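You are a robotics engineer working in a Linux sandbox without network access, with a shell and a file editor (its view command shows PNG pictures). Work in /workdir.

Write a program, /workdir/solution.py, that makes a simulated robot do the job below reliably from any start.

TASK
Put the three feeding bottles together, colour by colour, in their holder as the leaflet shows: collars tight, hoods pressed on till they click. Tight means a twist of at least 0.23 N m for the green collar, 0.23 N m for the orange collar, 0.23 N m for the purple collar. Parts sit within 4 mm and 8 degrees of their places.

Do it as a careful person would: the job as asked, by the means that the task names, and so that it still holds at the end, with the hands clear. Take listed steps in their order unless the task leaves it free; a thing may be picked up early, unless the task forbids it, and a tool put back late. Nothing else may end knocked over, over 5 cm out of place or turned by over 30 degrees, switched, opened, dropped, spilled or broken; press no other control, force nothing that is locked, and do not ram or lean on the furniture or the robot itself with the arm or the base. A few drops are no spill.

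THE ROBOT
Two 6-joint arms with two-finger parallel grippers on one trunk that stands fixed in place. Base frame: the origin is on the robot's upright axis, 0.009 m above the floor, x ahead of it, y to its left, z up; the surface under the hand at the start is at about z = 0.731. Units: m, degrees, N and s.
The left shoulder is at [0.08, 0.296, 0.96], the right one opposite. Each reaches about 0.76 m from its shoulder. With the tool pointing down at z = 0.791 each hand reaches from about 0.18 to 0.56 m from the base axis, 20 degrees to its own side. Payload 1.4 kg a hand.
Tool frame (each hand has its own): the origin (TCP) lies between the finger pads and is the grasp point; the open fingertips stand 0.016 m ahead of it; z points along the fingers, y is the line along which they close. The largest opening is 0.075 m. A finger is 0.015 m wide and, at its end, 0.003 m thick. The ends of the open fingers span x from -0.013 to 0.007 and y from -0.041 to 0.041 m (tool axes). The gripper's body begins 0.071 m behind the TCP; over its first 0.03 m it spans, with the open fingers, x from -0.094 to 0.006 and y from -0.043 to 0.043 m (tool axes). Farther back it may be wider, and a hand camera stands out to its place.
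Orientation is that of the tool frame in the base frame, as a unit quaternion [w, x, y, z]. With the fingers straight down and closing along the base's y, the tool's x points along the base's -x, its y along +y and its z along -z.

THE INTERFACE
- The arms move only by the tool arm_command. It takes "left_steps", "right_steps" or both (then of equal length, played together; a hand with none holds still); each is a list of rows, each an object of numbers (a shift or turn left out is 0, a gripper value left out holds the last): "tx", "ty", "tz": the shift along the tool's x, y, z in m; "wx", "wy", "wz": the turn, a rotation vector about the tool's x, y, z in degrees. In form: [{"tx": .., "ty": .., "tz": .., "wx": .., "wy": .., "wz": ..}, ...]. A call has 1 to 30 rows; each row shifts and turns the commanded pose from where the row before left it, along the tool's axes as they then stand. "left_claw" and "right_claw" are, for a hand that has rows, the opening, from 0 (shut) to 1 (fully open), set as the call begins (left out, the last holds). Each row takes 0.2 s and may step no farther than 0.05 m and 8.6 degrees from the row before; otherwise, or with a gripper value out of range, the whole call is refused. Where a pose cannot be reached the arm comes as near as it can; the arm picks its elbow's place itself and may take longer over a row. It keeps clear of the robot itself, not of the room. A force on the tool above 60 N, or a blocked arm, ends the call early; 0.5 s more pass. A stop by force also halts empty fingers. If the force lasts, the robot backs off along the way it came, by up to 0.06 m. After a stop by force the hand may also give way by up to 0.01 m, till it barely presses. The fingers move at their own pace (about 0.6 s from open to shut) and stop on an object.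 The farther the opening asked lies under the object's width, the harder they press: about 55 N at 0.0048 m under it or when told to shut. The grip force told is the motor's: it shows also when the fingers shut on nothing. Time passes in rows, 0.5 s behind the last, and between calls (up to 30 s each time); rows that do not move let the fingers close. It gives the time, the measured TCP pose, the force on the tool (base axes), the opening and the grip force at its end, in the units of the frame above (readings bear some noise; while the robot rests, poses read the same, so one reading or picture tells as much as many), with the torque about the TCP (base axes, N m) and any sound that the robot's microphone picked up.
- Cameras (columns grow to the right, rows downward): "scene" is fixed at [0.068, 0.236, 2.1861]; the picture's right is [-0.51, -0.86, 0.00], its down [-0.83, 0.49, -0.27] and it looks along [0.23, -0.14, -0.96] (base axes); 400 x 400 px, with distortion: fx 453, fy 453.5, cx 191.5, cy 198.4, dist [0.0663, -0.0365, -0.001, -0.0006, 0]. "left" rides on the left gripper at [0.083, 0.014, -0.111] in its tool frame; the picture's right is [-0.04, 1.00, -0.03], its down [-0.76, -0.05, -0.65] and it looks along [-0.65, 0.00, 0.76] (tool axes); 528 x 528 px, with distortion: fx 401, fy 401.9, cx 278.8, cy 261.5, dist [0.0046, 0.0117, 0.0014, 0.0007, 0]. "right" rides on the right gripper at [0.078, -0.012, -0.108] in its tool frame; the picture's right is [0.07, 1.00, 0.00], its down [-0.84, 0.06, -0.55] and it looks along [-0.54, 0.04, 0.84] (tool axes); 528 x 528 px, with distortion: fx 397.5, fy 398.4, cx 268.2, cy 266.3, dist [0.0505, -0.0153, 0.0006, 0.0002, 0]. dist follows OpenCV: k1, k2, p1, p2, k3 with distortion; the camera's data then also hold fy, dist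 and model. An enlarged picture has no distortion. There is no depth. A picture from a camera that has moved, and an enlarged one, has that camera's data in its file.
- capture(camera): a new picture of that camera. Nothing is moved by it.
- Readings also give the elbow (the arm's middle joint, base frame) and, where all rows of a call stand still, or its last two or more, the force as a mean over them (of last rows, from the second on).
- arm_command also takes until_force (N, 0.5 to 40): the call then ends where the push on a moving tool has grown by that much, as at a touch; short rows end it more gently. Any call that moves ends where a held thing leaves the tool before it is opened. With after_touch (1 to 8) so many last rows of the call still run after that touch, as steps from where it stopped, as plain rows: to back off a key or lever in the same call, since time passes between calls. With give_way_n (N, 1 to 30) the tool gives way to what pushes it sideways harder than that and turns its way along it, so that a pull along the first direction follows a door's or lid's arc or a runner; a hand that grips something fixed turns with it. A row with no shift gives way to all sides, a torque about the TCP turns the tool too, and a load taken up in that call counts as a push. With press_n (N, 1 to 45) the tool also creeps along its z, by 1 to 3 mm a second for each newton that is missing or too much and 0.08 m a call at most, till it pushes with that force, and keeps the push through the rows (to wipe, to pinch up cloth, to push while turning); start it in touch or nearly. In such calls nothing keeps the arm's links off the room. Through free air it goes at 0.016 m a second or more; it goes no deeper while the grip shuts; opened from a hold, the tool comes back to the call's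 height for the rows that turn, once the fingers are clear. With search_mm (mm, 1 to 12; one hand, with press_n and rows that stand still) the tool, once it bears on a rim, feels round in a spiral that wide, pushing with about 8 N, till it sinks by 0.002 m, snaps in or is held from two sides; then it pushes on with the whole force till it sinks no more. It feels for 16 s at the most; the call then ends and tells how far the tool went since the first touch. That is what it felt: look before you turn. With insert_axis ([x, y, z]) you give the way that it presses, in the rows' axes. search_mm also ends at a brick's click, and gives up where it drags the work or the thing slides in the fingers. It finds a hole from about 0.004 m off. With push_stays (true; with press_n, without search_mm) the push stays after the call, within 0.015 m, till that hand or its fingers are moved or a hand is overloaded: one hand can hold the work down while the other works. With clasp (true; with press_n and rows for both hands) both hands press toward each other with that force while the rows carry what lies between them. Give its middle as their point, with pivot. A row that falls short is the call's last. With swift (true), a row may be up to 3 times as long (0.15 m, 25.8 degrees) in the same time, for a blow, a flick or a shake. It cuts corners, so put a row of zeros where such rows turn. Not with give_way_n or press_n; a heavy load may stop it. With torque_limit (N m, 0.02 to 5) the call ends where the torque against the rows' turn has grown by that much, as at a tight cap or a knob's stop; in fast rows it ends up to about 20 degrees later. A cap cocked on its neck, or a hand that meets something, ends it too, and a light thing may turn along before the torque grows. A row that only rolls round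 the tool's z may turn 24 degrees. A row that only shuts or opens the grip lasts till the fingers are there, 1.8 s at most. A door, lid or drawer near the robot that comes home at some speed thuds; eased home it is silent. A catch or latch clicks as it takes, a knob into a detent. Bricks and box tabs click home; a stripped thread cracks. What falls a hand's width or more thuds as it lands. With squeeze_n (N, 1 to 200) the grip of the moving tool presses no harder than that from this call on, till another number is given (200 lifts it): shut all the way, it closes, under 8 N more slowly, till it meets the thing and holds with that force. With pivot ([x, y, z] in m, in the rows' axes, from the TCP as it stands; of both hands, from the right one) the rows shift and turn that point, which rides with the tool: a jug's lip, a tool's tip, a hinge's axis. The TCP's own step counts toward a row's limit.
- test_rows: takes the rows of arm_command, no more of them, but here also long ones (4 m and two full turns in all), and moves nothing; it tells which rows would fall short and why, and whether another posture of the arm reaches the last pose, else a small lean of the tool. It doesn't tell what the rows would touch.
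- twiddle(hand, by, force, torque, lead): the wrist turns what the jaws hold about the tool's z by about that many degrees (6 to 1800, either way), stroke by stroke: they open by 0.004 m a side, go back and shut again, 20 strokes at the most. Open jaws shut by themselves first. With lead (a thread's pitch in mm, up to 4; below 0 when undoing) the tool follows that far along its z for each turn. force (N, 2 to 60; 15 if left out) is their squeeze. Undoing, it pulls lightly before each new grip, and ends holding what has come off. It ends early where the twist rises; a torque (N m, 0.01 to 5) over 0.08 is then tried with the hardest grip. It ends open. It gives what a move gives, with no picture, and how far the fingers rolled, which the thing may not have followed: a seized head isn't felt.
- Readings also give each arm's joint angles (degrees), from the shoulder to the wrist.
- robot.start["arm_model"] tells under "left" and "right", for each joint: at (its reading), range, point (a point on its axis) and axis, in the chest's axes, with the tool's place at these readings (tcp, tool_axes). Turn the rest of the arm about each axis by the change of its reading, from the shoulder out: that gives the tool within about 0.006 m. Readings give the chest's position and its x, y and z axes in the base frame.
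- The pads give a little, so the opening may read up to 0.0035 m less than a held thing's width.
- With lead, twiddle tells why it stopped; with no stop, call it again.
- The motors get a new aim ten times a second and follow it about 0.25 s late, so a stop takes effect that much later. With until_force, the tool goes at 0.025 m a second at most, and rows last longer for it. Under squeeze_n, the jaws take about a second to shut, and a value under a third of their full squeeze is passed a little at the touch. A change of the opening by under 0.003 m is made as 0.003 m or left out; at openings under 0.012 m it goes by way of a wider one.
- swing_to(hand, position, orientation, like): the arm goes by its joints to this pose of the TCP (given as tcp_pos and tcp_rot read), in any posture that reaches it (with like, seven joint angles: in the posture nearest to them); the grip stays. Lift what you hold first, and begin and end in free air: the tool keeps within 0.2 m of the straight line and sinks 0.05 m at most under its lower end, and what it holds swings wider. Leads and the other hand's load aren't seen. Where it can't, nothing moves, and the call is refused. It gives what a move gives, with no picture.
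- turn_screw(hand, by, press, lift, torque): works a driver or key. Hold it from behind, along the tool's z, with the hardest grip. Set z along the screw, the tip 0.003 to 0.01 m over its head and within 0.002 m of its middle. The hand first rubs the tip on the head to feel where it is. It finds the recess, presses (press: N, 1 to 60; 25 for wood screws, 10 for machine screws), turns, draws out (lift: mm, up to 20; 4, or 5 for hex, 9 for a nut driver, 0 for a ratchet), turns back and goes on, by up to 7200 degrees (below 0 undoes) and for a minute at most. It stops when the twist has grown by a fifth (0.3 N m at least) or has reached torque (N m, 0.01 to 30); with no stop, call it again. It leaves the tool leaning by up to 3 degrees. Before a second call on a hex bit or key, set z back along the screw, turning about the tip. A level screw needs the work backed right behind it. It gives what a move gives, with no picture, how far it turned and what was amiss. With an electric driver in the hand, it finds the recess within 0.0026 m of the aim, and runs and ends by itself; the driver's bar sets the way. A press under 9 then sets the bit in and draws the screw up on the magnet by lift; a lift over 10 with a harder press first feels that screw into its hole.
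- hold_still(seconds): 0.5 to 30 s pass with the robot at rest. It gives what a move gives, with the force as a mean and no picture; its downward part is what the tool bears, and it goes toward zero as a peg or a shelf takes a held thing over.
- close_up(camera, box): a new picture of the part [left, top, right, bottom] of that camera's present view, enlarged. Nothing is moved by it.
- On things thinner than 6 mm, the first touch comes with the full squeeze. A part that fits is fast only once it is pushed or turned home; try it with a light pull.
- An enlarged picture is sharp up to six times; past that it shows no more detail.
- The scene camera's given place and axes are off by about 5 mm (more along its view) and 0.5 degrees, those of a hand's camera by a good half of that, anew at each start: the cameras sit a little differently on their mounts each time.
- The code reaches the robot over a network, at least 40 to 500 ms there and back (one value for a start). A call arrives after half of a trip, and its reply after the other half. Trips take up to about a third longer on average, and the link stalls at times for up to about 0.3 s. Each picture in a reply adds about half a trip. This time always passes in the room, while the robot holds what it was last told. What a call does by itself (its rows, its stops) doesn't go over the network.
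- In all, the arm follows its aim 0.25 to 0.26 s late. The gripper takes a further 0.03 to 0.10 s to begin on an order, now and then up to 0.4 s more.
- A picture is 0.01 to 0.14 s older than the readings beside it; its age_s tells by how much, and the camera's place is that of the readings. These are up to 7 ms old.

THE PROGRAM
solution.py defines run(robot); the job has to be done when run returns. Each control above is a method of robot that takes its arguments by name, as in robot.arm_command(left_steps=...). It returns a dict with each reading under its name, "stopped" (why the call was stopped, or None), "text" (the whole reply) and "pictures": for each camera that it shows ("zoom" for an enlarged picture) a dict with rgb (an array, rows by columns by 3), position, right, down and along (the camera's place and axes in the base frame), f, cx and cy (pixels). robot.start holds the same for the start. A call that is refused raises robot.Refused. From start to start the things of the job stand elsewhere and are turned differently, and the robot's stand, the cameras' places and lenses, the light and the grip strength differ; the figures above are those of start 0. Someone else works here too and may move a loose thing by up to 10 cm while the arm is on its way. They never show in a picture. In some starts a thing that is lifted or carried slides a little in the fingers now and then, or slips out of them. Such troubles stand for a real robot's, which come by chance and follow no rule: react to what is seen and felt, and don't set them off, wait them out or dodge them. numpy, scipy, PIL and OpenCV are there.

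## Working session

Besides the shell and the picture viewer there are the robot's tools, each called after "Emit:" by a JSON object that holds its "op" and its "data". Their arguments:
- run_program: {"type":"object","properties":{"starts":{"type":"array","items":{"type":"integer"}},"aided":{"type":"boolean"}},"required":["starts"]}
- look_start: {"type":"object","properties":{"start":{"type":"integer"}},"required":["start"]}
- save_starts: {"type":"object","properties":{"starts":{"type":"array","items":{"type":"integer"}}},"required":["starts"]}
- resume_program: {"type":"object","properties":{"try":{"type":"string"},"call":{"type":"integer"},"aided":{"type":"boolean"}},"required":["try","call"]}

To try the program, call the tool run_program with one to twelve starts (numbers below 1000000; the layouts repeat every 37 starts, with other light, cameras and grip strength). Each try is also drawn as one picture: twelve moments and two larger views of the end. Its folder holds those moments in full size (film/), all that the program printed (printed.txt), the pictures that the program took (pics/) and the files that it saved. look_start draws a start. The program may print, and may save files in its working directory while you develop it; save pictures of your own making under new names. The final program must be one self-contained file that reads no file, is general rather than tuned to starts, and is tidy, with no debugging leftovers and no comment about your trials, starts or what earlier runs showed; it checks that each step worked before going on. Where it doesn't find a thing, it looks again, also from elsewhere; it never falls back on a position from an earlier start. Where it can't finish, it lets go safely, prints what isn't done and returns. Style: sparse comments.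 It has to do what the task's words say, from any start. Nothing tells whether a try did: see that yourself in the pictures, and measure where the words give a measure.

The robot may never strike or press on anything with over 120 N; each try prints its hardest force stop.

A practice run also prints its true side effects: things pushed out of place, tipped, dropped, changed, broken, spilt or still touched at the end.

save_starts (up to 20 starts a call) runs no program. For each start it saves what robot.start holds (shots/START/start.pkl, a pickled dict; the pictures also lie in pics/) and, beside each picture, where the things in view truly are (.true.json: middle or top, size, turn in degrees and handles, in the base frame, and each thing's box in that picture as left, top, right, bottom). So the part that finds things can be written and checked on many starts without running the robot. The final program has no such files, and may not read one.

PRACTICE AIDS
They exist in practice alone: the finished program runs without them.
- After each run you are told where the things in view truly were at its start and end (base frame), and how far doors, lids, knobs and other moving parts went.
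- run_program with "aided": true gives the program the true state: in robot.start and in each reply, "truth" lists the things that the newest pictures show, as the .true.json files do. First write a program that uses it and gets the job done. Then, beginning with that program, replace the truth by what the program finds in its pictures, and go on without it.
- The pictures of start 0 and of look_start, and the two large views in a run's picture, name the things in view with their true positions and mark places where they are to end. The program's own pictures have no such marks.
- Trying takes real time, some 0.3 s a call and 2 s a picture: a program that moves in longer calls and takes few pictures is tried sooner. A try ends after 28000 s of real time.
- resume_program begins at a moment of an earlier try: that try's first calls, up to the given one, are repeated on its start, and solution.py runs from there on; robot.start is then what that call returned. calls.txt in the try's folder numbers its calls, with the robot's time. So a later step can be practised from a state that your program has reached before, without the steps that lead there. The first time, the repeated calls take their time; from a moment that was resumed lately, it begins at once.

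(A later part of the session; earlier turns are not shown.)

```bash
cd /workdir; pkill xargs; pkill -f dev/toy.py; cat build.sh; wc -l src/*; cat src/f_job.py
```

```text
#!/bin/bash
# ./build.sh final | dev [experiment.py]
cd /workdir
if [ "$1" = final ]; then cat src/*.py | grep -v '#DEV' > solution.py
else cat src/*.py dev/hooks.py $2 > solution.py; fi
python3 -m py_compile solution.py
cat src/*.py dev/hooks.py > tmp/sol_toy.py
   127 src/a_geometry.py
   321 src/b_vision.py
   328 src/c_world.py
   218 src/d_arm.py
   343 src/e_look.py
   674 src/f_job.py
  2011 total
# ---------------------------------------------------------------- handling

# Where and how hard a part is gripped, the height of its seat, the way down to it, and how proud it may stand there.
Handling = namedtuple("Handling", "height width squeeze seat way proud")
HOW = {"bottle": Handling(0.0935, 0.0382, 22, 0.0, 0.032, 0.006),
       "nipple": Handling(0.0205, 0.0256, 8, 0.096, 0.016, 0.0022),
       "collar": Handling(0.0105, 0.0484, 200, 0.0935, 0.054, 0.004),
       "hood": Handling(0.025, 0.0481, 200, 0.1024, 0.045, 0.0023),
       CLOSED: Handling(0.0975, 0.0484, 200, 0.0, 0.032, 0.006)}
SCREWED_DOWN, PITCH, THREAD = 0.088, 0.004, 570
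TIGHT = 0.23
SPINS = np.array([pose(R=rot(UP * a * DEG)) for a in range(0, 360, 6)])


def pinch(tilt, height=0.0):
    """The pose in the tool frame of something upright that is gripped at a height, the fingers leaning by tilt."""
    return inv(pose(UP * height, attitude(0, tilt * DEG)) @ pose(-PAD))


def centred(T):
    """A held thing's pose, brought into the plane midway between the fingers."""
    return pose(T[:3, 3] * [1, 0, 1], rot(swing(T[:3, 2], unit(T[:3, 2] * [1, 0, 1]))) @ T[:3, :3])


def strain(room, gap):
    """The cost of poses by the room that the joints have and by the clearance."""
    cost = (np.maximum(14 - room, 0) / 5) ** 2 + (np.maximum(0.012 - gap, 0) / 0.003) ** 2
    return np.where((room < 0) | (gap < -0.002), np.inf, cost)


def cheapest(options):
    return min(options, key=lambda o: o[0], default=(np.inf,))


class Handler(Cell):
    """Takes parts up and puts them down."""

    def grip(self, thing, tilt):
        return pinch(tilt, HOW[thing.kind].height * self.world.scale)

    def width(self, thing):
        return HOW[thing.kind].width * self.world.scale

    def gape(self, thing):
        return min(OPEN, self.width(thing) + 0.022)

    def miss(self, thing):
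        if not any(thing in stack for stack in self.stacks):
            self.world.remove(thing)
        raise Trouble(f"the {thing} isn't where it was")

    def leeway(self, arm, thing, T, p, hover=0.06):
        """The joints' room and the clearance at tool poses that hold a thing at p, and on the way down to them."""
        above = np.array([pose(UP * h) @ T for h in (0, hover / 2, hover)])
        ignore = [t for t in self.world.things if t is thing or flat(t.p, p) < 0.022]
        return slack(arm.cal.joints(above)).min(0) / DEG, self.clearance(arm, above, self.gape(thing), ignore).min(0)

    def stances(self, arm, held, p, turns):
        """Tool poses that have a held thing upright at p."""
        bearing = np.arctan2(*(p - arm.base)[1::-1])
        lead = np.arctan2(*inv(held)[1::-1, 1]) - np.pi / 2
        return np.array([pose(p, rot(UP * (bearing + a * DEG - lead))) @ inv(held) for a in turns])

    def stance(self, arm, thing, held, p):
        turns = np.arange(-100, 101, 10)
        T = self.stances(arm, held, p, turns)
        cost = (turns / 50) ** 2 + strain(*self.leeway(arm, thing, T, p))
        best = np.argmin(cost + self.whim(len(cost)))
        return cost[best], T[best]

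    def grasp(self, arm, thing, held, P):
        """The cost and tool pose of the best way to have a held thing at the pose P, however it leans."""
        T = P @ SPINS @ inv(held)
        T = T[(np.abs(T[:, 2, 1]) < 0.43) & (T[:, 2, 2] < -0.15)]
        if not len(T):
            return np.inf, None
        cost = (T[:, 2, 1] / 0.12) ** 2 + strain(*self.leeway(arm, thing, T, P[:3, 3], 0.05))
        best = np.argmin(cost + self.whim(len(cost)))
        return cost[best], T[best]

    def plan(self, thing, start, end, per_metre=0):
        """The cost, arm and grip of the easiest way to take a thing from one place to another."""
        options = []
        for arm in self.arms:
            for tilt in range(-25, 56, 5):
                held = self.grip(thing, tilt)
                cost = (tilt / 20) ** 2 + self.stance(arm, thing, held, start)[0] + per_metre * flat(end, arm.base)
                options.append((cost + (self.stance(arm, thing, held, end)[0] if cost < np.inf else 0), arm, held))
        return min(options, key=lambda o: o[0] + self.whim())

    def approach(self, arm, thing, T, height):
        self.park(arm.partner)
        self.go(arm, pose(UP * (height + 0.02)) @ T, None if arm.load else self.gape(thing))
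        arm.glide(pose(UP * height) @ T, 0.008)

    def hover(self, arm, thing, held, p, height):
        """Goes over the place p, and gives the attitude in which the held thing would stand there."""
        cost, T = self.stance(arm, thing, held, p)
        log('hover', arm.name, thing, p, cost, arm.cal.joints(T) / DEG)  #DEV
        if cost == np.inf:
            raise Trouble(f"the {arm.name} arm can't get there with the {thing}")
        self.approach(arm, thing, T, height)
        return (T @ held)[:3, :3]

    def rise(self, arm, height):
        arm.glide(pose(UP * height) @ arm.tool, 0.012)

    def shut(self, arm, thing):
        least, most = {"nipple": (-0.012, -0.0005), "collar": (-0.004, 0.002)}.get(thing.kind, (-0.004, 0.004))
        for _ in range(2):
            arm.jaws(0, HOW[thing.kind].squeeze)
            st(arm, f'shut {self.width(thing):.4f}')  #DEV
            if least < arm.opening - self.width(thing) < most:
                return
        raise Trouble(f"the {thing} wasn't gripped right")

    def take(self, arm, thing, T):
        """Goes down to the tool pose T, follows the thing by one more look, grips it and lifts it."""
        was = thing.p
        arm.glide(pose(UP * 0.009) @ T, 0.006, opening=self.gape(thing))
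        if thing in self.look(arm).missed:
            self.miss(thing)
        log('take', (thing.p - was) * 1000, (arm.tool - T)[:3, 3] * 1000)  #DEV
        if flat(thing.p, was) > 0.008:
            raise Trouble(f"the {thing} has moved")
        T = pose(thing.p - was) @ T
        if thing.kind == "collar" and thing.R[2, 2] == 1:
            # Nearly shut while still above the tray's rim, the fingers can't catch that as well.
            arm.settle(pose(UP * 0.009) @ T, 0.002, 4)
            arm.jaws(self.width(thing) + (0.003 if self.troubles else 0.007))
        arm.settle(T)
        self.world.loosen([thing])
        self.shut(arm, thing)
        arm.load = Load(thing, centred(inv(arm.tool) @ thing.T))
        self.snap(arm); keep(self, arm, thing, arm.load.T)  #DEV
        self.world.remove(thing)
        for stack in self.stacks:
            if thing in stack:
                stack.remove(thing)
        self.rise(arm, 0.045)

    def pick(self, arm, thing, held):
        height = (thing.shape.height - HOW[thing.kind].height) * self.world.scale + 0.025
        R = self.hover(arm, thing, held, thing.p, height)
        self.look(arm)
        if not self.sight(arm, next((s for s in self.stacks if thing in s), [thing])):
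            self.miss(thing)
        self.take(arm, thing, pose(thing.p, R) @ inv(held))

    def regard_load(self, arm, view):
        """Sees how the thing now lies in the fingers."""
        thing, was, mount, s = arm.load.thing, arm.load.T, arm.cal.mount, self.world.scale
        keep(self, arm, thing, was)  #DEV
        soft = thing.kind == "nipple"
        picture = view.picture.squashed(mount[1, :3], np.clip(arm.opening / self.width(thing), 0.75, 1) if soft else 1)

        def fitted(down, turn):
            T = inv(mount) @ turned(was, np.array([0, turn * DEG, 0]), PAD) @ pose(-UP * down)
            T[:3, 3] = np.linalg.solve(picture.warp, T[:3, 3]) / s
            match = picture.fit(thing.shape, None, T, lean=0.01 if soft else 0.05)
            return match.quality, mount @ pose(picture.warp @ match.T[:3, 3] * s, match.T[:3, :3])

        quality, T = fitted(0, 0)
        log('held', thing, quality, (T[:3, 3] - was[:3, 3]) * 1000, swing(was[:3, 2], T[:3, 2]) / DEG)  #DEV
        if quality < 0.65:
            best = max((fitted(down, turn) for down in np.arange(-0.003, 0.022, 0.002)
                        for turn in ((0,) if soft else (0, -8, 8))), key=lambda f: f[0])
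            quality, T = best if best[0] > quality + 0.12 else (quality, T)
            log('held search', best[0], (best[1][:3, 3] - was[:3, 3]) * 1000, swing(was[:3, 2], best[1][:3, 2]) / DEG)  #DEV
        if soft or thing.kind == "hood" and T[:3, 2] @ was[:3, 2] > np.cos(4 * DEG):
            # The size of a squashed or glossy thing tells little of its distance, so only the line of sight counts.
            middle, axis = apply(T, thing.shape.middle), was[:3, 2]
            normal = unit(np.cross([0, 1, 0], middle - mount[:3, 3]))
            off = normal @ (middle - apply(was, thing.shape.middle))
            slid = off / (normal @ axis)
            T = pose(axis * slid if slid < -0.0022 else normal * np.clip(off, -0.001, 0.001)) @ was
            log('held soft', off * 1000, slid * 1000)  #DEV
        if quality > (0.3 if soft else 0.45):
            arm.load = Load(thing, centred(T))

    def release(self, arm, thing, gape):
        """Opens the fingers, shakes them free of the thing, which may cling to one, and lifts them off."""
        T, arm.load = arm.tool, None
        arm.jaws(gape)
        for dip in (0.004, 0.008, 0.012, 0.012) if T[2, 3] > self.world.height(TRAY) + 0.07 else ():
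            arm.glide(pose(-UP * dip) @ T)
            view = self.snap(arm)
            match = view.picture.find(thing.shape, thing.colour, view.seen(thing.T), 12, view.others(thing))
            aside = apply(inv(view.tool) @ view.placed(match.T), UP * HOW[thing.kind].height)[1]
            log('release', thing, match.quality, aside * 1000)  #DEV
            if match.quality > 0.45 and abs(aside) < (gape - self.width(thing)) / 2 - 0.004:
                break
        height = thing.shape.height - HOW[thing.kind].height + (0.055 if thing.kind == "collar" else 0.025)
        arm.glide(pose(UP * height) @ T, 0.012)

    def spots(self):
        """Places on the bare table between the trays, as free as there are."""
        bench, z = self.world.bench[:3, :3], self.world.height(TABLE)
        places = [np.r_[(self.aisle + bench @ [ahead, aside, 0])[:2], z]
                  for ahead in (0, -0.025, -0.05) for aside in (0, -0.04, 0.04)]
        room = [min(flat(p, t.middle) for t in self.world.things) for p in places]
        return [p for p, r in zip(places, room) if r >= min(0.09, max(room))]

    def rests(self, thing, ways):
        """The cost, pose and level for letting go of a thing at each free place; a way is a cost, a lean and a gap."""
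        shape, s, found = thing.shape, self.world.scale, []
        trays = [p for p in self.tray_places + [thing.p] * (thing.level == TRAY)
                 if all(flat(p, t.middle) > 0.04 + shape.height / 3 for t in self.world.things if t is not thing)]
        for p, level in [(p, TRAY) for p in trays] + [(p, TABLE) for p in self.spots()[:3]]:
            for cost, lean, gap in ways:
                for heading in range(0, 360, 30 if lean else 360):
                    R = rot(UP * heading * DEG) @ rot([0, lean * DEG, 0])
                    found.append((cost, pose(p + UP * gap + (UP * shape.depth(R) - R @ shape.middle) * s, R), level))
        return found

    def footings(self, thing):
        """The rests from which a thing comes to stand."""
        most = 0.8 * np.arctan2(thing.shape.radius, thing.shape.height / 2) / DEG
        return self.rests(thing, [(0, 0, 0), (5, most / 2, 0.002), (14, most, 0.01)])

    def beds(self, thing):
        """The rests in which a thing lies; on a tray it can't roll far."""
        return [(cost + 6 * (level == TABLE), P, level)
                for cost, P, level in self.rests(thing, [(30, thing.lying, 0), (45, thing.lying, 0.018)])]

    def landing(self, arm, thing, held, rests):
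        """The cost, tool pose and level of the best of the rests for a grip."""
        best = np.inf, None, None
        for extra, P, level in sorted(rests, key=lambda r: r[0]):
            if extra < best[0]:
                cost, T = self.grasp(arm, thing, held, P)
                best = cheapest([best, (cost + extra, T, level if P[2, 2] == 1 else None)])
        return best

    def set_down(self, arm, T, level):
        thing = arm.load.thing
        self.approach(arm, thing, T, 0.024)
        arm.stoop(T, arm.load.T[:3, 3], 0.018)
        arm.relax()
        self.world.put(thing, T @ arm.load.T, level)
        try:
            self.release(arm, thing, self.gape(thing))
        finally:
            if level is None:
                self.world.remove(thing)

    def put_away(self, arm):
        """Sets the load down at a free place, upright if the wrist allows."""
        self.regard_load(arm, self.snap(arm))
        thing = arm.load.thing
        cost, T, level = self.landing(arm, thing, arm.load.T, self.footings(thing) + self.beds(thing))
        if cost == np.inf:
            raise Trouble(f"there is no place to put the {thing} down")
        self.set_down(arm, T, level)

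    def stand_up(self, thing):
        """Tips up a thing that leans or lies. If no grip allows that, lays it where one does."""
        grips = [(arm, self.grip(thing, slant)) for arm in self.arms for slant in range(-180, 180, 5)]
        starts = [(*self.grasp(arm, thing, held, thing.T), arm, held) for arm, held in grips]

        def move(rests):
            ends = [(self.landing(arm, thing, held, rests), cost, T, arm) for cost, T, arm, held in starts if cost < np.inf]
            return cheapest((end[0] + cost + self.whim(), arm, T, end[1]) for end, cost, T, arm in ends)

        footings = self.footings(thing)
        way = move(footings)
        if way[0] == np.inf:
            ends = [(self.landing(arm, thing, held, footings)[0], arm, held) for arm, held in grips]
            ends = [end for end in ends if end[0] < np.inf]
            way = move([(extra + min((cost + self.grasp(arm, thing, held, P)[0] for cost, arm, held in ends),
                                     default=np.inf), P, level) for extra, P, level in self.beds(thing)])
        if way[0] == np.inf:
            self.world.remove(thing)
            raise Trouble(f"the {thing} can't be stood up")
        _, arm, start, end = way
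        log('stand up', thing, thing.R[:, 2], arm.name, _, start[:3, 1:3].T.ravel(), (end @ inv(start) @ thing.T)[:3, 2:].T.ravel())  #DEV
        was = thing.p
        self.approach(arm, thing, start, 0.05)
        self.look(arm)
        try:
            self.take(arm, thing, pose(thing.p - was) @ start)
        finally:
            self.world.remove(thing)
        self.set_down(arm, end, None)
< truncated lines 300-383 >
...rm, T):
        """Lays a nipple into a bottle's mouth without pushing it; tells whether it went in."""
        inside = arm.stoop(T, arm.load.T[:3, 3], 0.015) < HOW["nipple"].proud
        arm.relax()
        return inside

    def push_in(self, arm, T):
        """Works a part down into its place with a light push; tells whether it went in."""
        how, p = HOW[arm.load.thing.kind], (T @ arm.load.T)[:3, 3]
        above = pose(UP * how.way * self.world.scale) @ T
        arm.glide(above)
        arm.settle(above, 0.002, 2)
        arm.settle(pose(UP * min(0.022, how.way / 2)) @ T, tries=1)
        arm.glide(T, 0.002)
        for size in (0, 0.002, 0.004):
            ring = [size * np.array([np.cos(a), np.sin(a), 0]) for a in np.arange(12 if size else 0) * 0.9]
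            path = [arm.aim_for(pose(d) @ T, -4 * UP, p) for d in ring + [np.zeros(3)]]
            arm.follow(arm.shaken(arm.ramp(path[0], 3) + path[1:]))
            st(arm, f'push {size}', T)  #DEV
            if (arm.tool @ arm.load.T)[2, 3] < p[2] + how.proud:
                return True
        arm.relax()
        return False

    def hook_on(self, arm, T):
        """Hooks a tilted hood over the collar's edge and rights it, which centres it; tells whether it went on."""
        p, near = (T @ arm.load.T)[:3, 3], np.cross(UP, T[:3, 1])

        def at(shift, lean, up=0.0):
            return pose(near * shift + UP * up) @ turned(T, np.cross(UP, near) * lean * DEG, p)

        arm.glide(at(0, 0, 0.04))
        arm.glide(at(0.0025, 11, 0.015))
        arm.settle(at(0.0025, 11, 0.015), tries=3, point=arm.load.T[:3, 3])
        marks = [(0.0025, 11, 0.015), (0.0025, 11, 0), (-0.006, 11, 0), (-0.004, 0, 0), (0, 0, 0)]
        for start, end, force in zip(marks, marks[1:], (1, 1, 2, 4)):
            arm.follow(arm.shaken([arm.aim_for(at(*x), -force * UP, p) for x in np.linspace(start, end, 10)]))
            st(arm, 'hook', at(*end))  #DEV
        return (arm.tool @ arm.load.T)[2, 3] < p[2] + HOW["hood"].proud

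    def lower(self, arm, stack):
        """Brings the load down on a stack, and gives the tool's pose there."""
        thing = arm.load.thing
        height = HOW[thing.kind].way * self.world.scale + 0.008
        R = self.hover(arm, thing, arm.load.T, self.seat(stack, thing), height)
        side = arm.tool[:3, 1] * [1, 1, 0]
        for out, aside in ((0, 0), (-1.5, 0), (1.5, 0), (0, 2), (0, -2))[:5 if thing.kind == "nipple" else 2]:
            self.regard_load(arm, self.look(arm))
            if not self.sight(arm, stack if stack[1:] else sum(self.stacks, []) + stack):
                raise Trouble(f"the place for the {thing} isn't where it was")
            T = pose(self.seat(stack, thing) + (out * np.cross(side, UP) + aside * side) / 1000, R) @ inv(arm.load.T)
            if {"nipple": self.lay_in, "hood": self.hook_on}.get(thing.kind, self.push_in)(arm, T):
                return T
            self.snap(arm); brief(thing.kind[-6:], stack[0].colour + ' feed')  #DEV
            arm.follow(arm.ramp(arm.aim_for(pose(UP * 0.015) @ arm.tool), 4))
            arm.glide(pose(UP * height) @ T, 0.008)
        raise Trouble(f"the {thing} doesn't go down into its place")

    def press_home(self, arm, T):
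        """Presses a hood down harder and harder till it clicks; what the arm can't keep up, it gives as a shove."""
        for force in (10, 16, 24, 32, 40, 48):
            if not arm.clicked and arm.opening > 0.04:
                with suppress(Trouble):
                    arm.follow(arm.ramp(arm.pressing(T, force), 4))
                st(arm, f'press {force}', T)  #DEV
        for most in (0.26, 0.3, 0.34, 0.38):
            if not arm.clicked and arm.opening > 0.04:
                with suppress(Trouble):
                    arm.follow(arm.ramp(arm.pressing(T, 48), 5))
                    half, full = arm.ramp(arm.pressing(T, 65, most), 2)
                    arm.follow([half, full, full, half, arm.aim])
                st(arm, f'shove {most}', T)  #DEV
        arm.follow(arm.ramp(arm.pressing(T, 3), 5))
        return arm.clicked

    def install(self, stack):
        arm = next((a for a in self.arms if a.load), None) or self.fetch(stack)
        thing, arm.clicked = arm.load.thing, False
        T = self.lower(arm, stack)
        if thing.kind == "hood":
            thing.fast = self.press_home(arm, T)
            T[2, 3] = min(T[2, 3], arm.tool[2, 3])
        if thing.kind != "nipple":
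            arm.glide(T)
        self.add(stack, thing)
        self.release(arm, thing, max(0.06, self.gape(thing)))
        if self.sits(self.look(arm), thing) < 0:
            raise Trouble(f"the {thing} doesn't seem to sit right")
        brief(thing.kind if thing.kind == 'nipple' else str(thing), stack[0].colour + ' feed', 'holder')  #DEV

    def refit(self, stack):
        """Takes off a hood that hasn't clicked, and puts it on again with the nearer arm, which presses harder."""
        hood = stack[-1]
        _, arm, held = self.plan(hood, hood.p, hood.p, 100)
        self.pick(arm, hood, held)
        self.install(stack)
        if not hood.fast:
            raise Trouble(f"the {hood} doesn't click")

    def wrench_plan(self, collar, p):
        """The arm, grip and range of turns that suit screwing at p."""
        options, turns = [], np.arange(-60, 61, 5)
        for arm in self.arms:
            for tilt in range(0, 51, 5):
                held = self.grip(collar, tilt)
                room, gap = self.leeway(arm, collar, self.stances(arm, held, p, turns), p, 0.01)
                entry = self.stance(arm, collar, held, p)[0] < np.inf
                ok = np.r_[False, (room > 8) & (gap > 0.002) & entry, False]
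                for i, j in np.flatnonzero(np.diff(ok)).reshape(-1, 2):
                    cost = ((tilt - 10) / 15) ** 2 + 200 / (turns[j - 1] - turns[i] + 1) + 30 * flat(p, arm.base)
                    options += [(cost, arm, held, turns[j - 1], turns[i])] * int(j - i > 4)
        if not options:
            raise Trouble(f"the {collar} is out of reach")
        return min(options, key=lambda o: o[0])[1:]

    def screw_down(self, stack):
        """Runs a collar down stroke by stroke, pressing so that the bottle doesn't turn along."""
        world, (ring, bottle, nipple, collar) = self.world, stack
        rise = UP * (SCREWED_DOWN - 0.001) * world.scale
        arm, held, first, last = self.wrench_plan(collar, ring.p + rise)
        log('wrench', arm.name, first, last, flat(bottle.p, arm.base))  #DEV
        self.hover(arm, collar, held, ring.p + rise, 0.065)
        self.look(arm)
        if not self.sight(arm, stack):
            raise Trouble(f"the {bottle} isn't where it was")
        stroke = self.stances(arm, held, ring.p + rise, np.linspace(first, last, (first - last) // 8 + 2))
        arm.glide(pose(UP * 0.03) @ stroke[0], 0.006)
        for total in range(0, THREAD, first - last - 3):
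            if total:
                arm.jaws(self.gape(collar))
                arm.follow(arm.shaken([arm.aim_for(T) for T in stroke[-2::-1]]))
            arm.settle(stroke[0], 0.002)
            self.shut(arm, collar)
            path = [arm.pressing(T, 18 + 5 * min(self.troubles, 3)) for T in stroke]
            arm.follow(arm.ramp(path[0], 3) + path[1:] + path[-1:])
            st(arm, 'stroke', stroke[-1])  #DEV
            arm.follow(arm.ramp(arm.pressing(stroke[-1], 2), 4))
            arm.glide(stroke[-1])
            collar.rise = max(SCREWED_DOWN, collar.rise / world.scale - PITCH * (first - last) / 360) * world.scale
        self.release(arm, collar, self.gape(collar))
        world.loosen([s[0] for s in self.stacks])
        sights = (self.misfit(view, collar) for view in self.glances(stack))
        proud = next((up for quality, _, up, _ in sights if quality > 0.6), 0.0055)
        brief(str(collar), collar.colour + ' feed', 'holder')  #DEV
        if proud > 0.002:
            collar.rise += proud
            raise Trouble(f"the {collar} hasn't run down")
        for part in (collar, nipple, bottle):
            world.remove(part)
            stack.remove(part)
        self.parts["collar"].remove(collar)
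        self.parts["nipple"].remove(nipple)
        bottle.kind = CLOSED
        log('closed', bottle.colour)  #DEV
        self.add(stack, bottle)

    def tighten(self, stack):
        """Lifts a bottle by its collar and twists that tight, while the other hand holds the body."""
        bottle = stack[1]
        _, arm, held = self.plan(bottle, bottle.p, bottle.p)
        helper = arm.partner
        self.pick(arm, bottle, held)
        place = [0.34 - 0.015 * (self.troubles % 3), arm.side * 0.03, self.world.height(TABLE) + 0.205]
        S = pose(place, rot([-arm.side * 38 * DEG, 0, 0]))
        hold = S @ pose(UP * 0.022, attitude(arm.side * 90 * DEG, 100 * DEG)) @ pose(-PAD)
        lead = np.arctan2(*inv(arm.load.T)[1::-1, 1]) - np.pi / 2

        def at(turn):
            return S @ pose(R=rot(UP * ((turn - arm.side * 20) * DEG - lead))) @ inv(arm.load.T)

        self.go(arm, at(25))
        self.regard_load(arm, self.snap(arm))
        arm.settle(at(25), 0.002)
        self.go(helper, hold @ pose(-UP * 0.07), OPEN)
        try:
            helper.glide(hold, 0.006)
            helper.settle(hold, 0.002)
            self.snap(helper); brief(bottle.colour)  #DEV
            self.shut(helper, bottle)
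            bottle.fast = self.wring(arm, helper, at, S[:3, 2])
            self.snap(helper); brief(bottle.colour)  #DEV
        finally:
            with suppress(Trouble):
                arm.jaws(0)
            helper.jaws(OPEN)
            helper.glide(hold @ pose(-UP * 0.07), 0.012)
            self.park(helper)
        self.install(stack)
        if not bottle.fast:
            raise Trouble(f"the {bottle.colour} collar doesn't get tight")

    def wring(self, arm, helper, at, axis):
        """Twists till both hands feel well over the tight torque, taking a new grip where the wrist runs out."""
        for _ in range(8):
            turn, twists = 25, [0]
            while turn > -24 and twists[-1] < 1.6 * TIGHT:
                turn -= 3.5 if twists[-1] < 0.1 else 1.5
                path = arm.ramp(arm.aim_for(at(turn)), 2)
                arm.follow(path + path[-1:] * 2)
                twists.append(min(arm.moment @ axis, -helper.moment @ axis))
                log('wring', turn, arm.moment @ axis, -helper.moment @ axis)  #DEV
            arm.relax()
            if twists[-1] >= 1.6 * TIGHT or min(twists[-4:]) > 1.2 * TIGHT:
                return True
            arm.jaws(self.gape(arm.load.thing))
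            arm.follow(arm.shaken([arm.aim_for(at(x)) for x in np.linspace(turn, 25, 8)]))
            arm.settle(at(25), 0.002)
            self.shut(arm, arm.load.thing)
        return False

    def inspect(self, stack):
        """Looks a stack over: finds it again if it has been moved, and strikes off what doesn't sit right."""
        world, ring, seen = self.world, stack[0], set()
        for hunted in (False, True):
            belief = 0
            for view in self.glances(stack):
                seen |= set(stack) & set(view.matches)
                belief += max(self.sits(view, stack[-1]), -0.15)
                if belief > 0.12:
                    break
            if belief > 0 or stack[-1] in seen and stack[-1].fast:
                return
            if seen or hunted:
                break
            for thing in stack:
                world.remove(thing)
            self.hunt(ring, [(t.shape, t.rise) for t in stack[1:]])
            for thing in stack[1:]:
                world.mount(thing, ring, thing.rise)
        for thing in stack[-1 if seen - {ring} else 1:]:
            world.remove(thing)
            stack.remove(thing)

    def free_hands(self):
        """Notes what has slipped out, and lifts the hands clear."""
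        world = self.world
        for arm in self.arms:
            with suppress(Trouble):
                arm.relax()
            if arm.load and arm.opening < 0.004:
                st(arm, 'recover'); self.snap(arm); brief(arm.load.thing.kind[-6:])  #DEV
                world.put(arm.load.thing, arm.tool @ arm.load.T)
                world.remove(arm.load.thing)
                arm.load = None
            if arm.tool[2, 3] < world.height(TRAY) + 0.16:
                if not arm.load:
                    arm.jaws(max(0.05, min(OPEN, arm.opening + 0.02)))
                self.rise(arm, 0.06)

    def recover(self):
        """Empties the hands, checks the stacks and finds whatever has gone astray."""
        self.free_hands()
        for stack in self.stacks:
            self.inspect(stack)
        for arm in self.arms:
            if arm.load:
                self.put_away(arm)
        for thing in self.lost([t for kind in KINDS for t in self.parts[kind]]):
            self.hunt(thing)
            for stack in self.stacks:
                off = np.linalg.norm((thing.p - self.seat(stack, thing)) * [1, 1, 1.4])
                if thing in self.wanted(stack) and thing.R[2, 2] > np.cos(6 * DEG) and off < 0.0035:
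                    self.add(stack, thing)

    def assemble(self):
        """Takes the step that is most behind, till a last look shows all three bottles done."""
        unsure, best = bool(self.lost(sum(self.parts.values(), []))), 0
        while self.troubles < 7:
            try:
                if unsure:
                    self.recover()
                stack = min(self.stacks, key=stage)
                if stage(stack) == len(STEPS):
                    return
                {3: self.tighten, 4: self.screw_down, 6: self.refit}.get(stage(stack), self.install)(stack)
                unsure = min(map(stage, self.stacks)) == len(STEPS)
                progress = sum({3: 4, 4: 3}.get(stage(s), stage(s)) for s in self.stacks)
                if progress > best:
                    self.troubles, best = 0, progress
                if len(set(map(stage, self.stacks))) == 1: checkpoint(self, f's{stage(stack)}')  #DEV
            except Trouble as trouble:
                print(f"{trouble}; looking again")
                self.troubles, unsure = self.troubles + 1, True
                log('TROUBLE', trouble); checkpoint(self, 'trouble')  #DEV

    def finish(self):
        """Lets go of everything, gets the hands clear and tells what isn't done."""
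        with suppress(Trouble):
            self.free_hands()
        for arm in self.arms:
            with suppress(Trouble):
                if arm.load:
                    self.put_away(arm)
                self.park(arm)
        for stack in self.stacks:
            print(f"{stack[0].colour}: " + ("done" if stage(stack) == len(STEPS) else "not done, " + STEPS[stage(stack)]))


def run(robot):
    job = Job(robot)
    try:
        job.survey()
        report(job); checkpoint(job, 'survey')  #DEV
        job.assemble()
    except Trouble as trouble:
        print(trouble)
    job.finish()
```

```bash
cd /workdir; sed -n 296,388p src/f_job.py
```

```text
    return {"ring": 0, "bottle": 1, "nipple": 2, "collar": 4, CLOSED: 3 + 2 * top.fast, "hood": 6 + top.fast}[top.kind]


class Job(Handler):
    """Builds a stack of parts in each ring of the holder."""

    def seat(self, stack, thing):
        return stack[0].p + UP * HOW[thing.kind].seat * self.world.scale

    def wanted(self, stack):
        """The loose parts that could go on a stack next."""
        kind = {0: "bottle", 1: "nipple", 2: "collar", 5: "hood"}.get(stage(stack))
        return [t for t in self.parts.get(kind, ()) if t.colour in ("cream", stack[0].colour)
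                and not any(t in s for s in self.stacks)]

    def fetch(self, stack):
        """Takes up the next part for a stack; if one arm can't do it all, it first goes by way of the table."""
        thing = min(self.wanted(stack), key=lambda t: (flat(t.p, stack[0].p) > 0.04, flat(t.p, self.left.base)))
        for _ in range(3):
            if thing.R[2, 2] < 1:
                self.stand_up(thing)
        if thing.R[2, 2] < 1:
            raise Trouble(f"the {thing} doesn't come to stand")
        end = self.seat(stack, thing)
        cost, arm, held = self.plan(thing, thing.p, end)
        log('plan', thing, cost)  #DEV
        if cost > 9:
            ways = [(self.plan(thing, thing.p, p), self.plan(thing, p, end), p) for p in self.spots()]
            first, second, p = min(ways, key=lambda w: w[0][0] + w[1][0])
            log('relay', first[0], second[0], p)  #DEV
            if max(first[0], second[0]) + 3 < cost:
                _, arm, held = first
                self.pick(arm, thing, held)
                cost, T = self.stance(arm, thing, arm.load.T, p)
                if cost == np.inf:
                    raise Trouble(f"the {thing} can't be handed over")
                self.set_down(arm, T, TABLE)
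                self.look(arm)
                cost, arm, held = self.plan(thing, thing.p, end)
        self.pick(arm, thing, held)
        return arm

    def misfit(self, view, thing):
        """How well a part is seen on its stack, and how far it is off sideways, in height and in lean."""
        others = view.others(thing)
        match = max((view.picture.fit(thing.shape, colour, view.seen(pose(UP * up) @ thing.T), others, 0.05)
                     for colour in (None, thing.colour) for up in (0, 0.003, -0.003)), key=lambda m: m.quality)
        T, eye = view.placed(match.T), view.camera[:3, 3]
        middle = apply(T, thing.shape.middle)
        sight = unit(middle - eye)
        aside, up, _ = np.linalg.solve(np.c_[unit(np.cross(UP, sight)), UP, sight], middle - thing.middle)
        log('misfit', thing, match.quality, match.shown, np.array([aside, up, _]) * 1000, swing(UP, T[:3, 2]) / DEG)  #DEV
        return match.quality, abs(aside), up, np.arccos(min(T[2, 2], 1))

    def sits(self, view, thing):
        """How much a view speaks for (above 0) or against a part's sitting right on its stack."""
        quality, aside, up, lean = self.misfit(view, thing)
        right = aside < 0.003 and abs(up) < (0.004 if thing.kind in ("collar", "hood") else 0.0025) and lean < 6 * DEG
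        return quality - 0.58 if right else -0.15

    def glances(self, stack):
        """Views of a stack from several sides."""
        for turn, tilt in ((0, 20), (40, 10), (-40, 10), (0, 0)):
            arm = self.viewer(stack[0].p)
            if self.visit(arm, (stack[:2][-1].middle + stack[-1].middle) / 2, 0.24, turn, tilt):
                yield self.look(arm)

    def add(self, stack, thing):
        self.world.mount(thing, stack[0], HOW[thing.kind].seat * self.world.scale)
        stack.append(thing)
        self.world.loosen([s[0] for s in self.stacks])

    def lay_in(self, arm, T):
        """Lays a nipple into a bottle's mouth without pushing it; tells whether it went in."""
        inside = arm.stoop(T, arm.load.T[:3, 3], 0.015) < HOW["nipple"].proud
        arm.relax()
        return inside

    def push_in(self, arm, T):
        """Works a part down into its place with a light push; tells whether it went in."""
        how, p = HOW[arm.load.thing.kind], (T @ arm.load.T)[:3, 3]
        above = pose(UP * how.way * self.world.scale) @ T
        arm.glide(above)
        arm.settle(above, 0.002, 2)
        arm.settle(pose(UP * min(0.022, how.way / 2)) @ T, tries=1)
        arm.glide(T, 0.002)
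        for size in (0, 0.002, 0.004):
            ring = [size * np.array([np.cos(a), np.sin(a), 0]) for a in np.arange(12 if size else 0) * 0.9]
            path = [arm.aim_for(pose(d) @ T, -4 * UP, p) for d in ring + [np.zeros(3)]]
            arm.follow(arm.shaken(arm.ramp(path[0], 3) + path[1:]))
            st(arm, f'push {size}', T)  #DEV
            if (arm.tool @ arm.load.T)[2, 3] < p[2] + how.proud:
                return True
```

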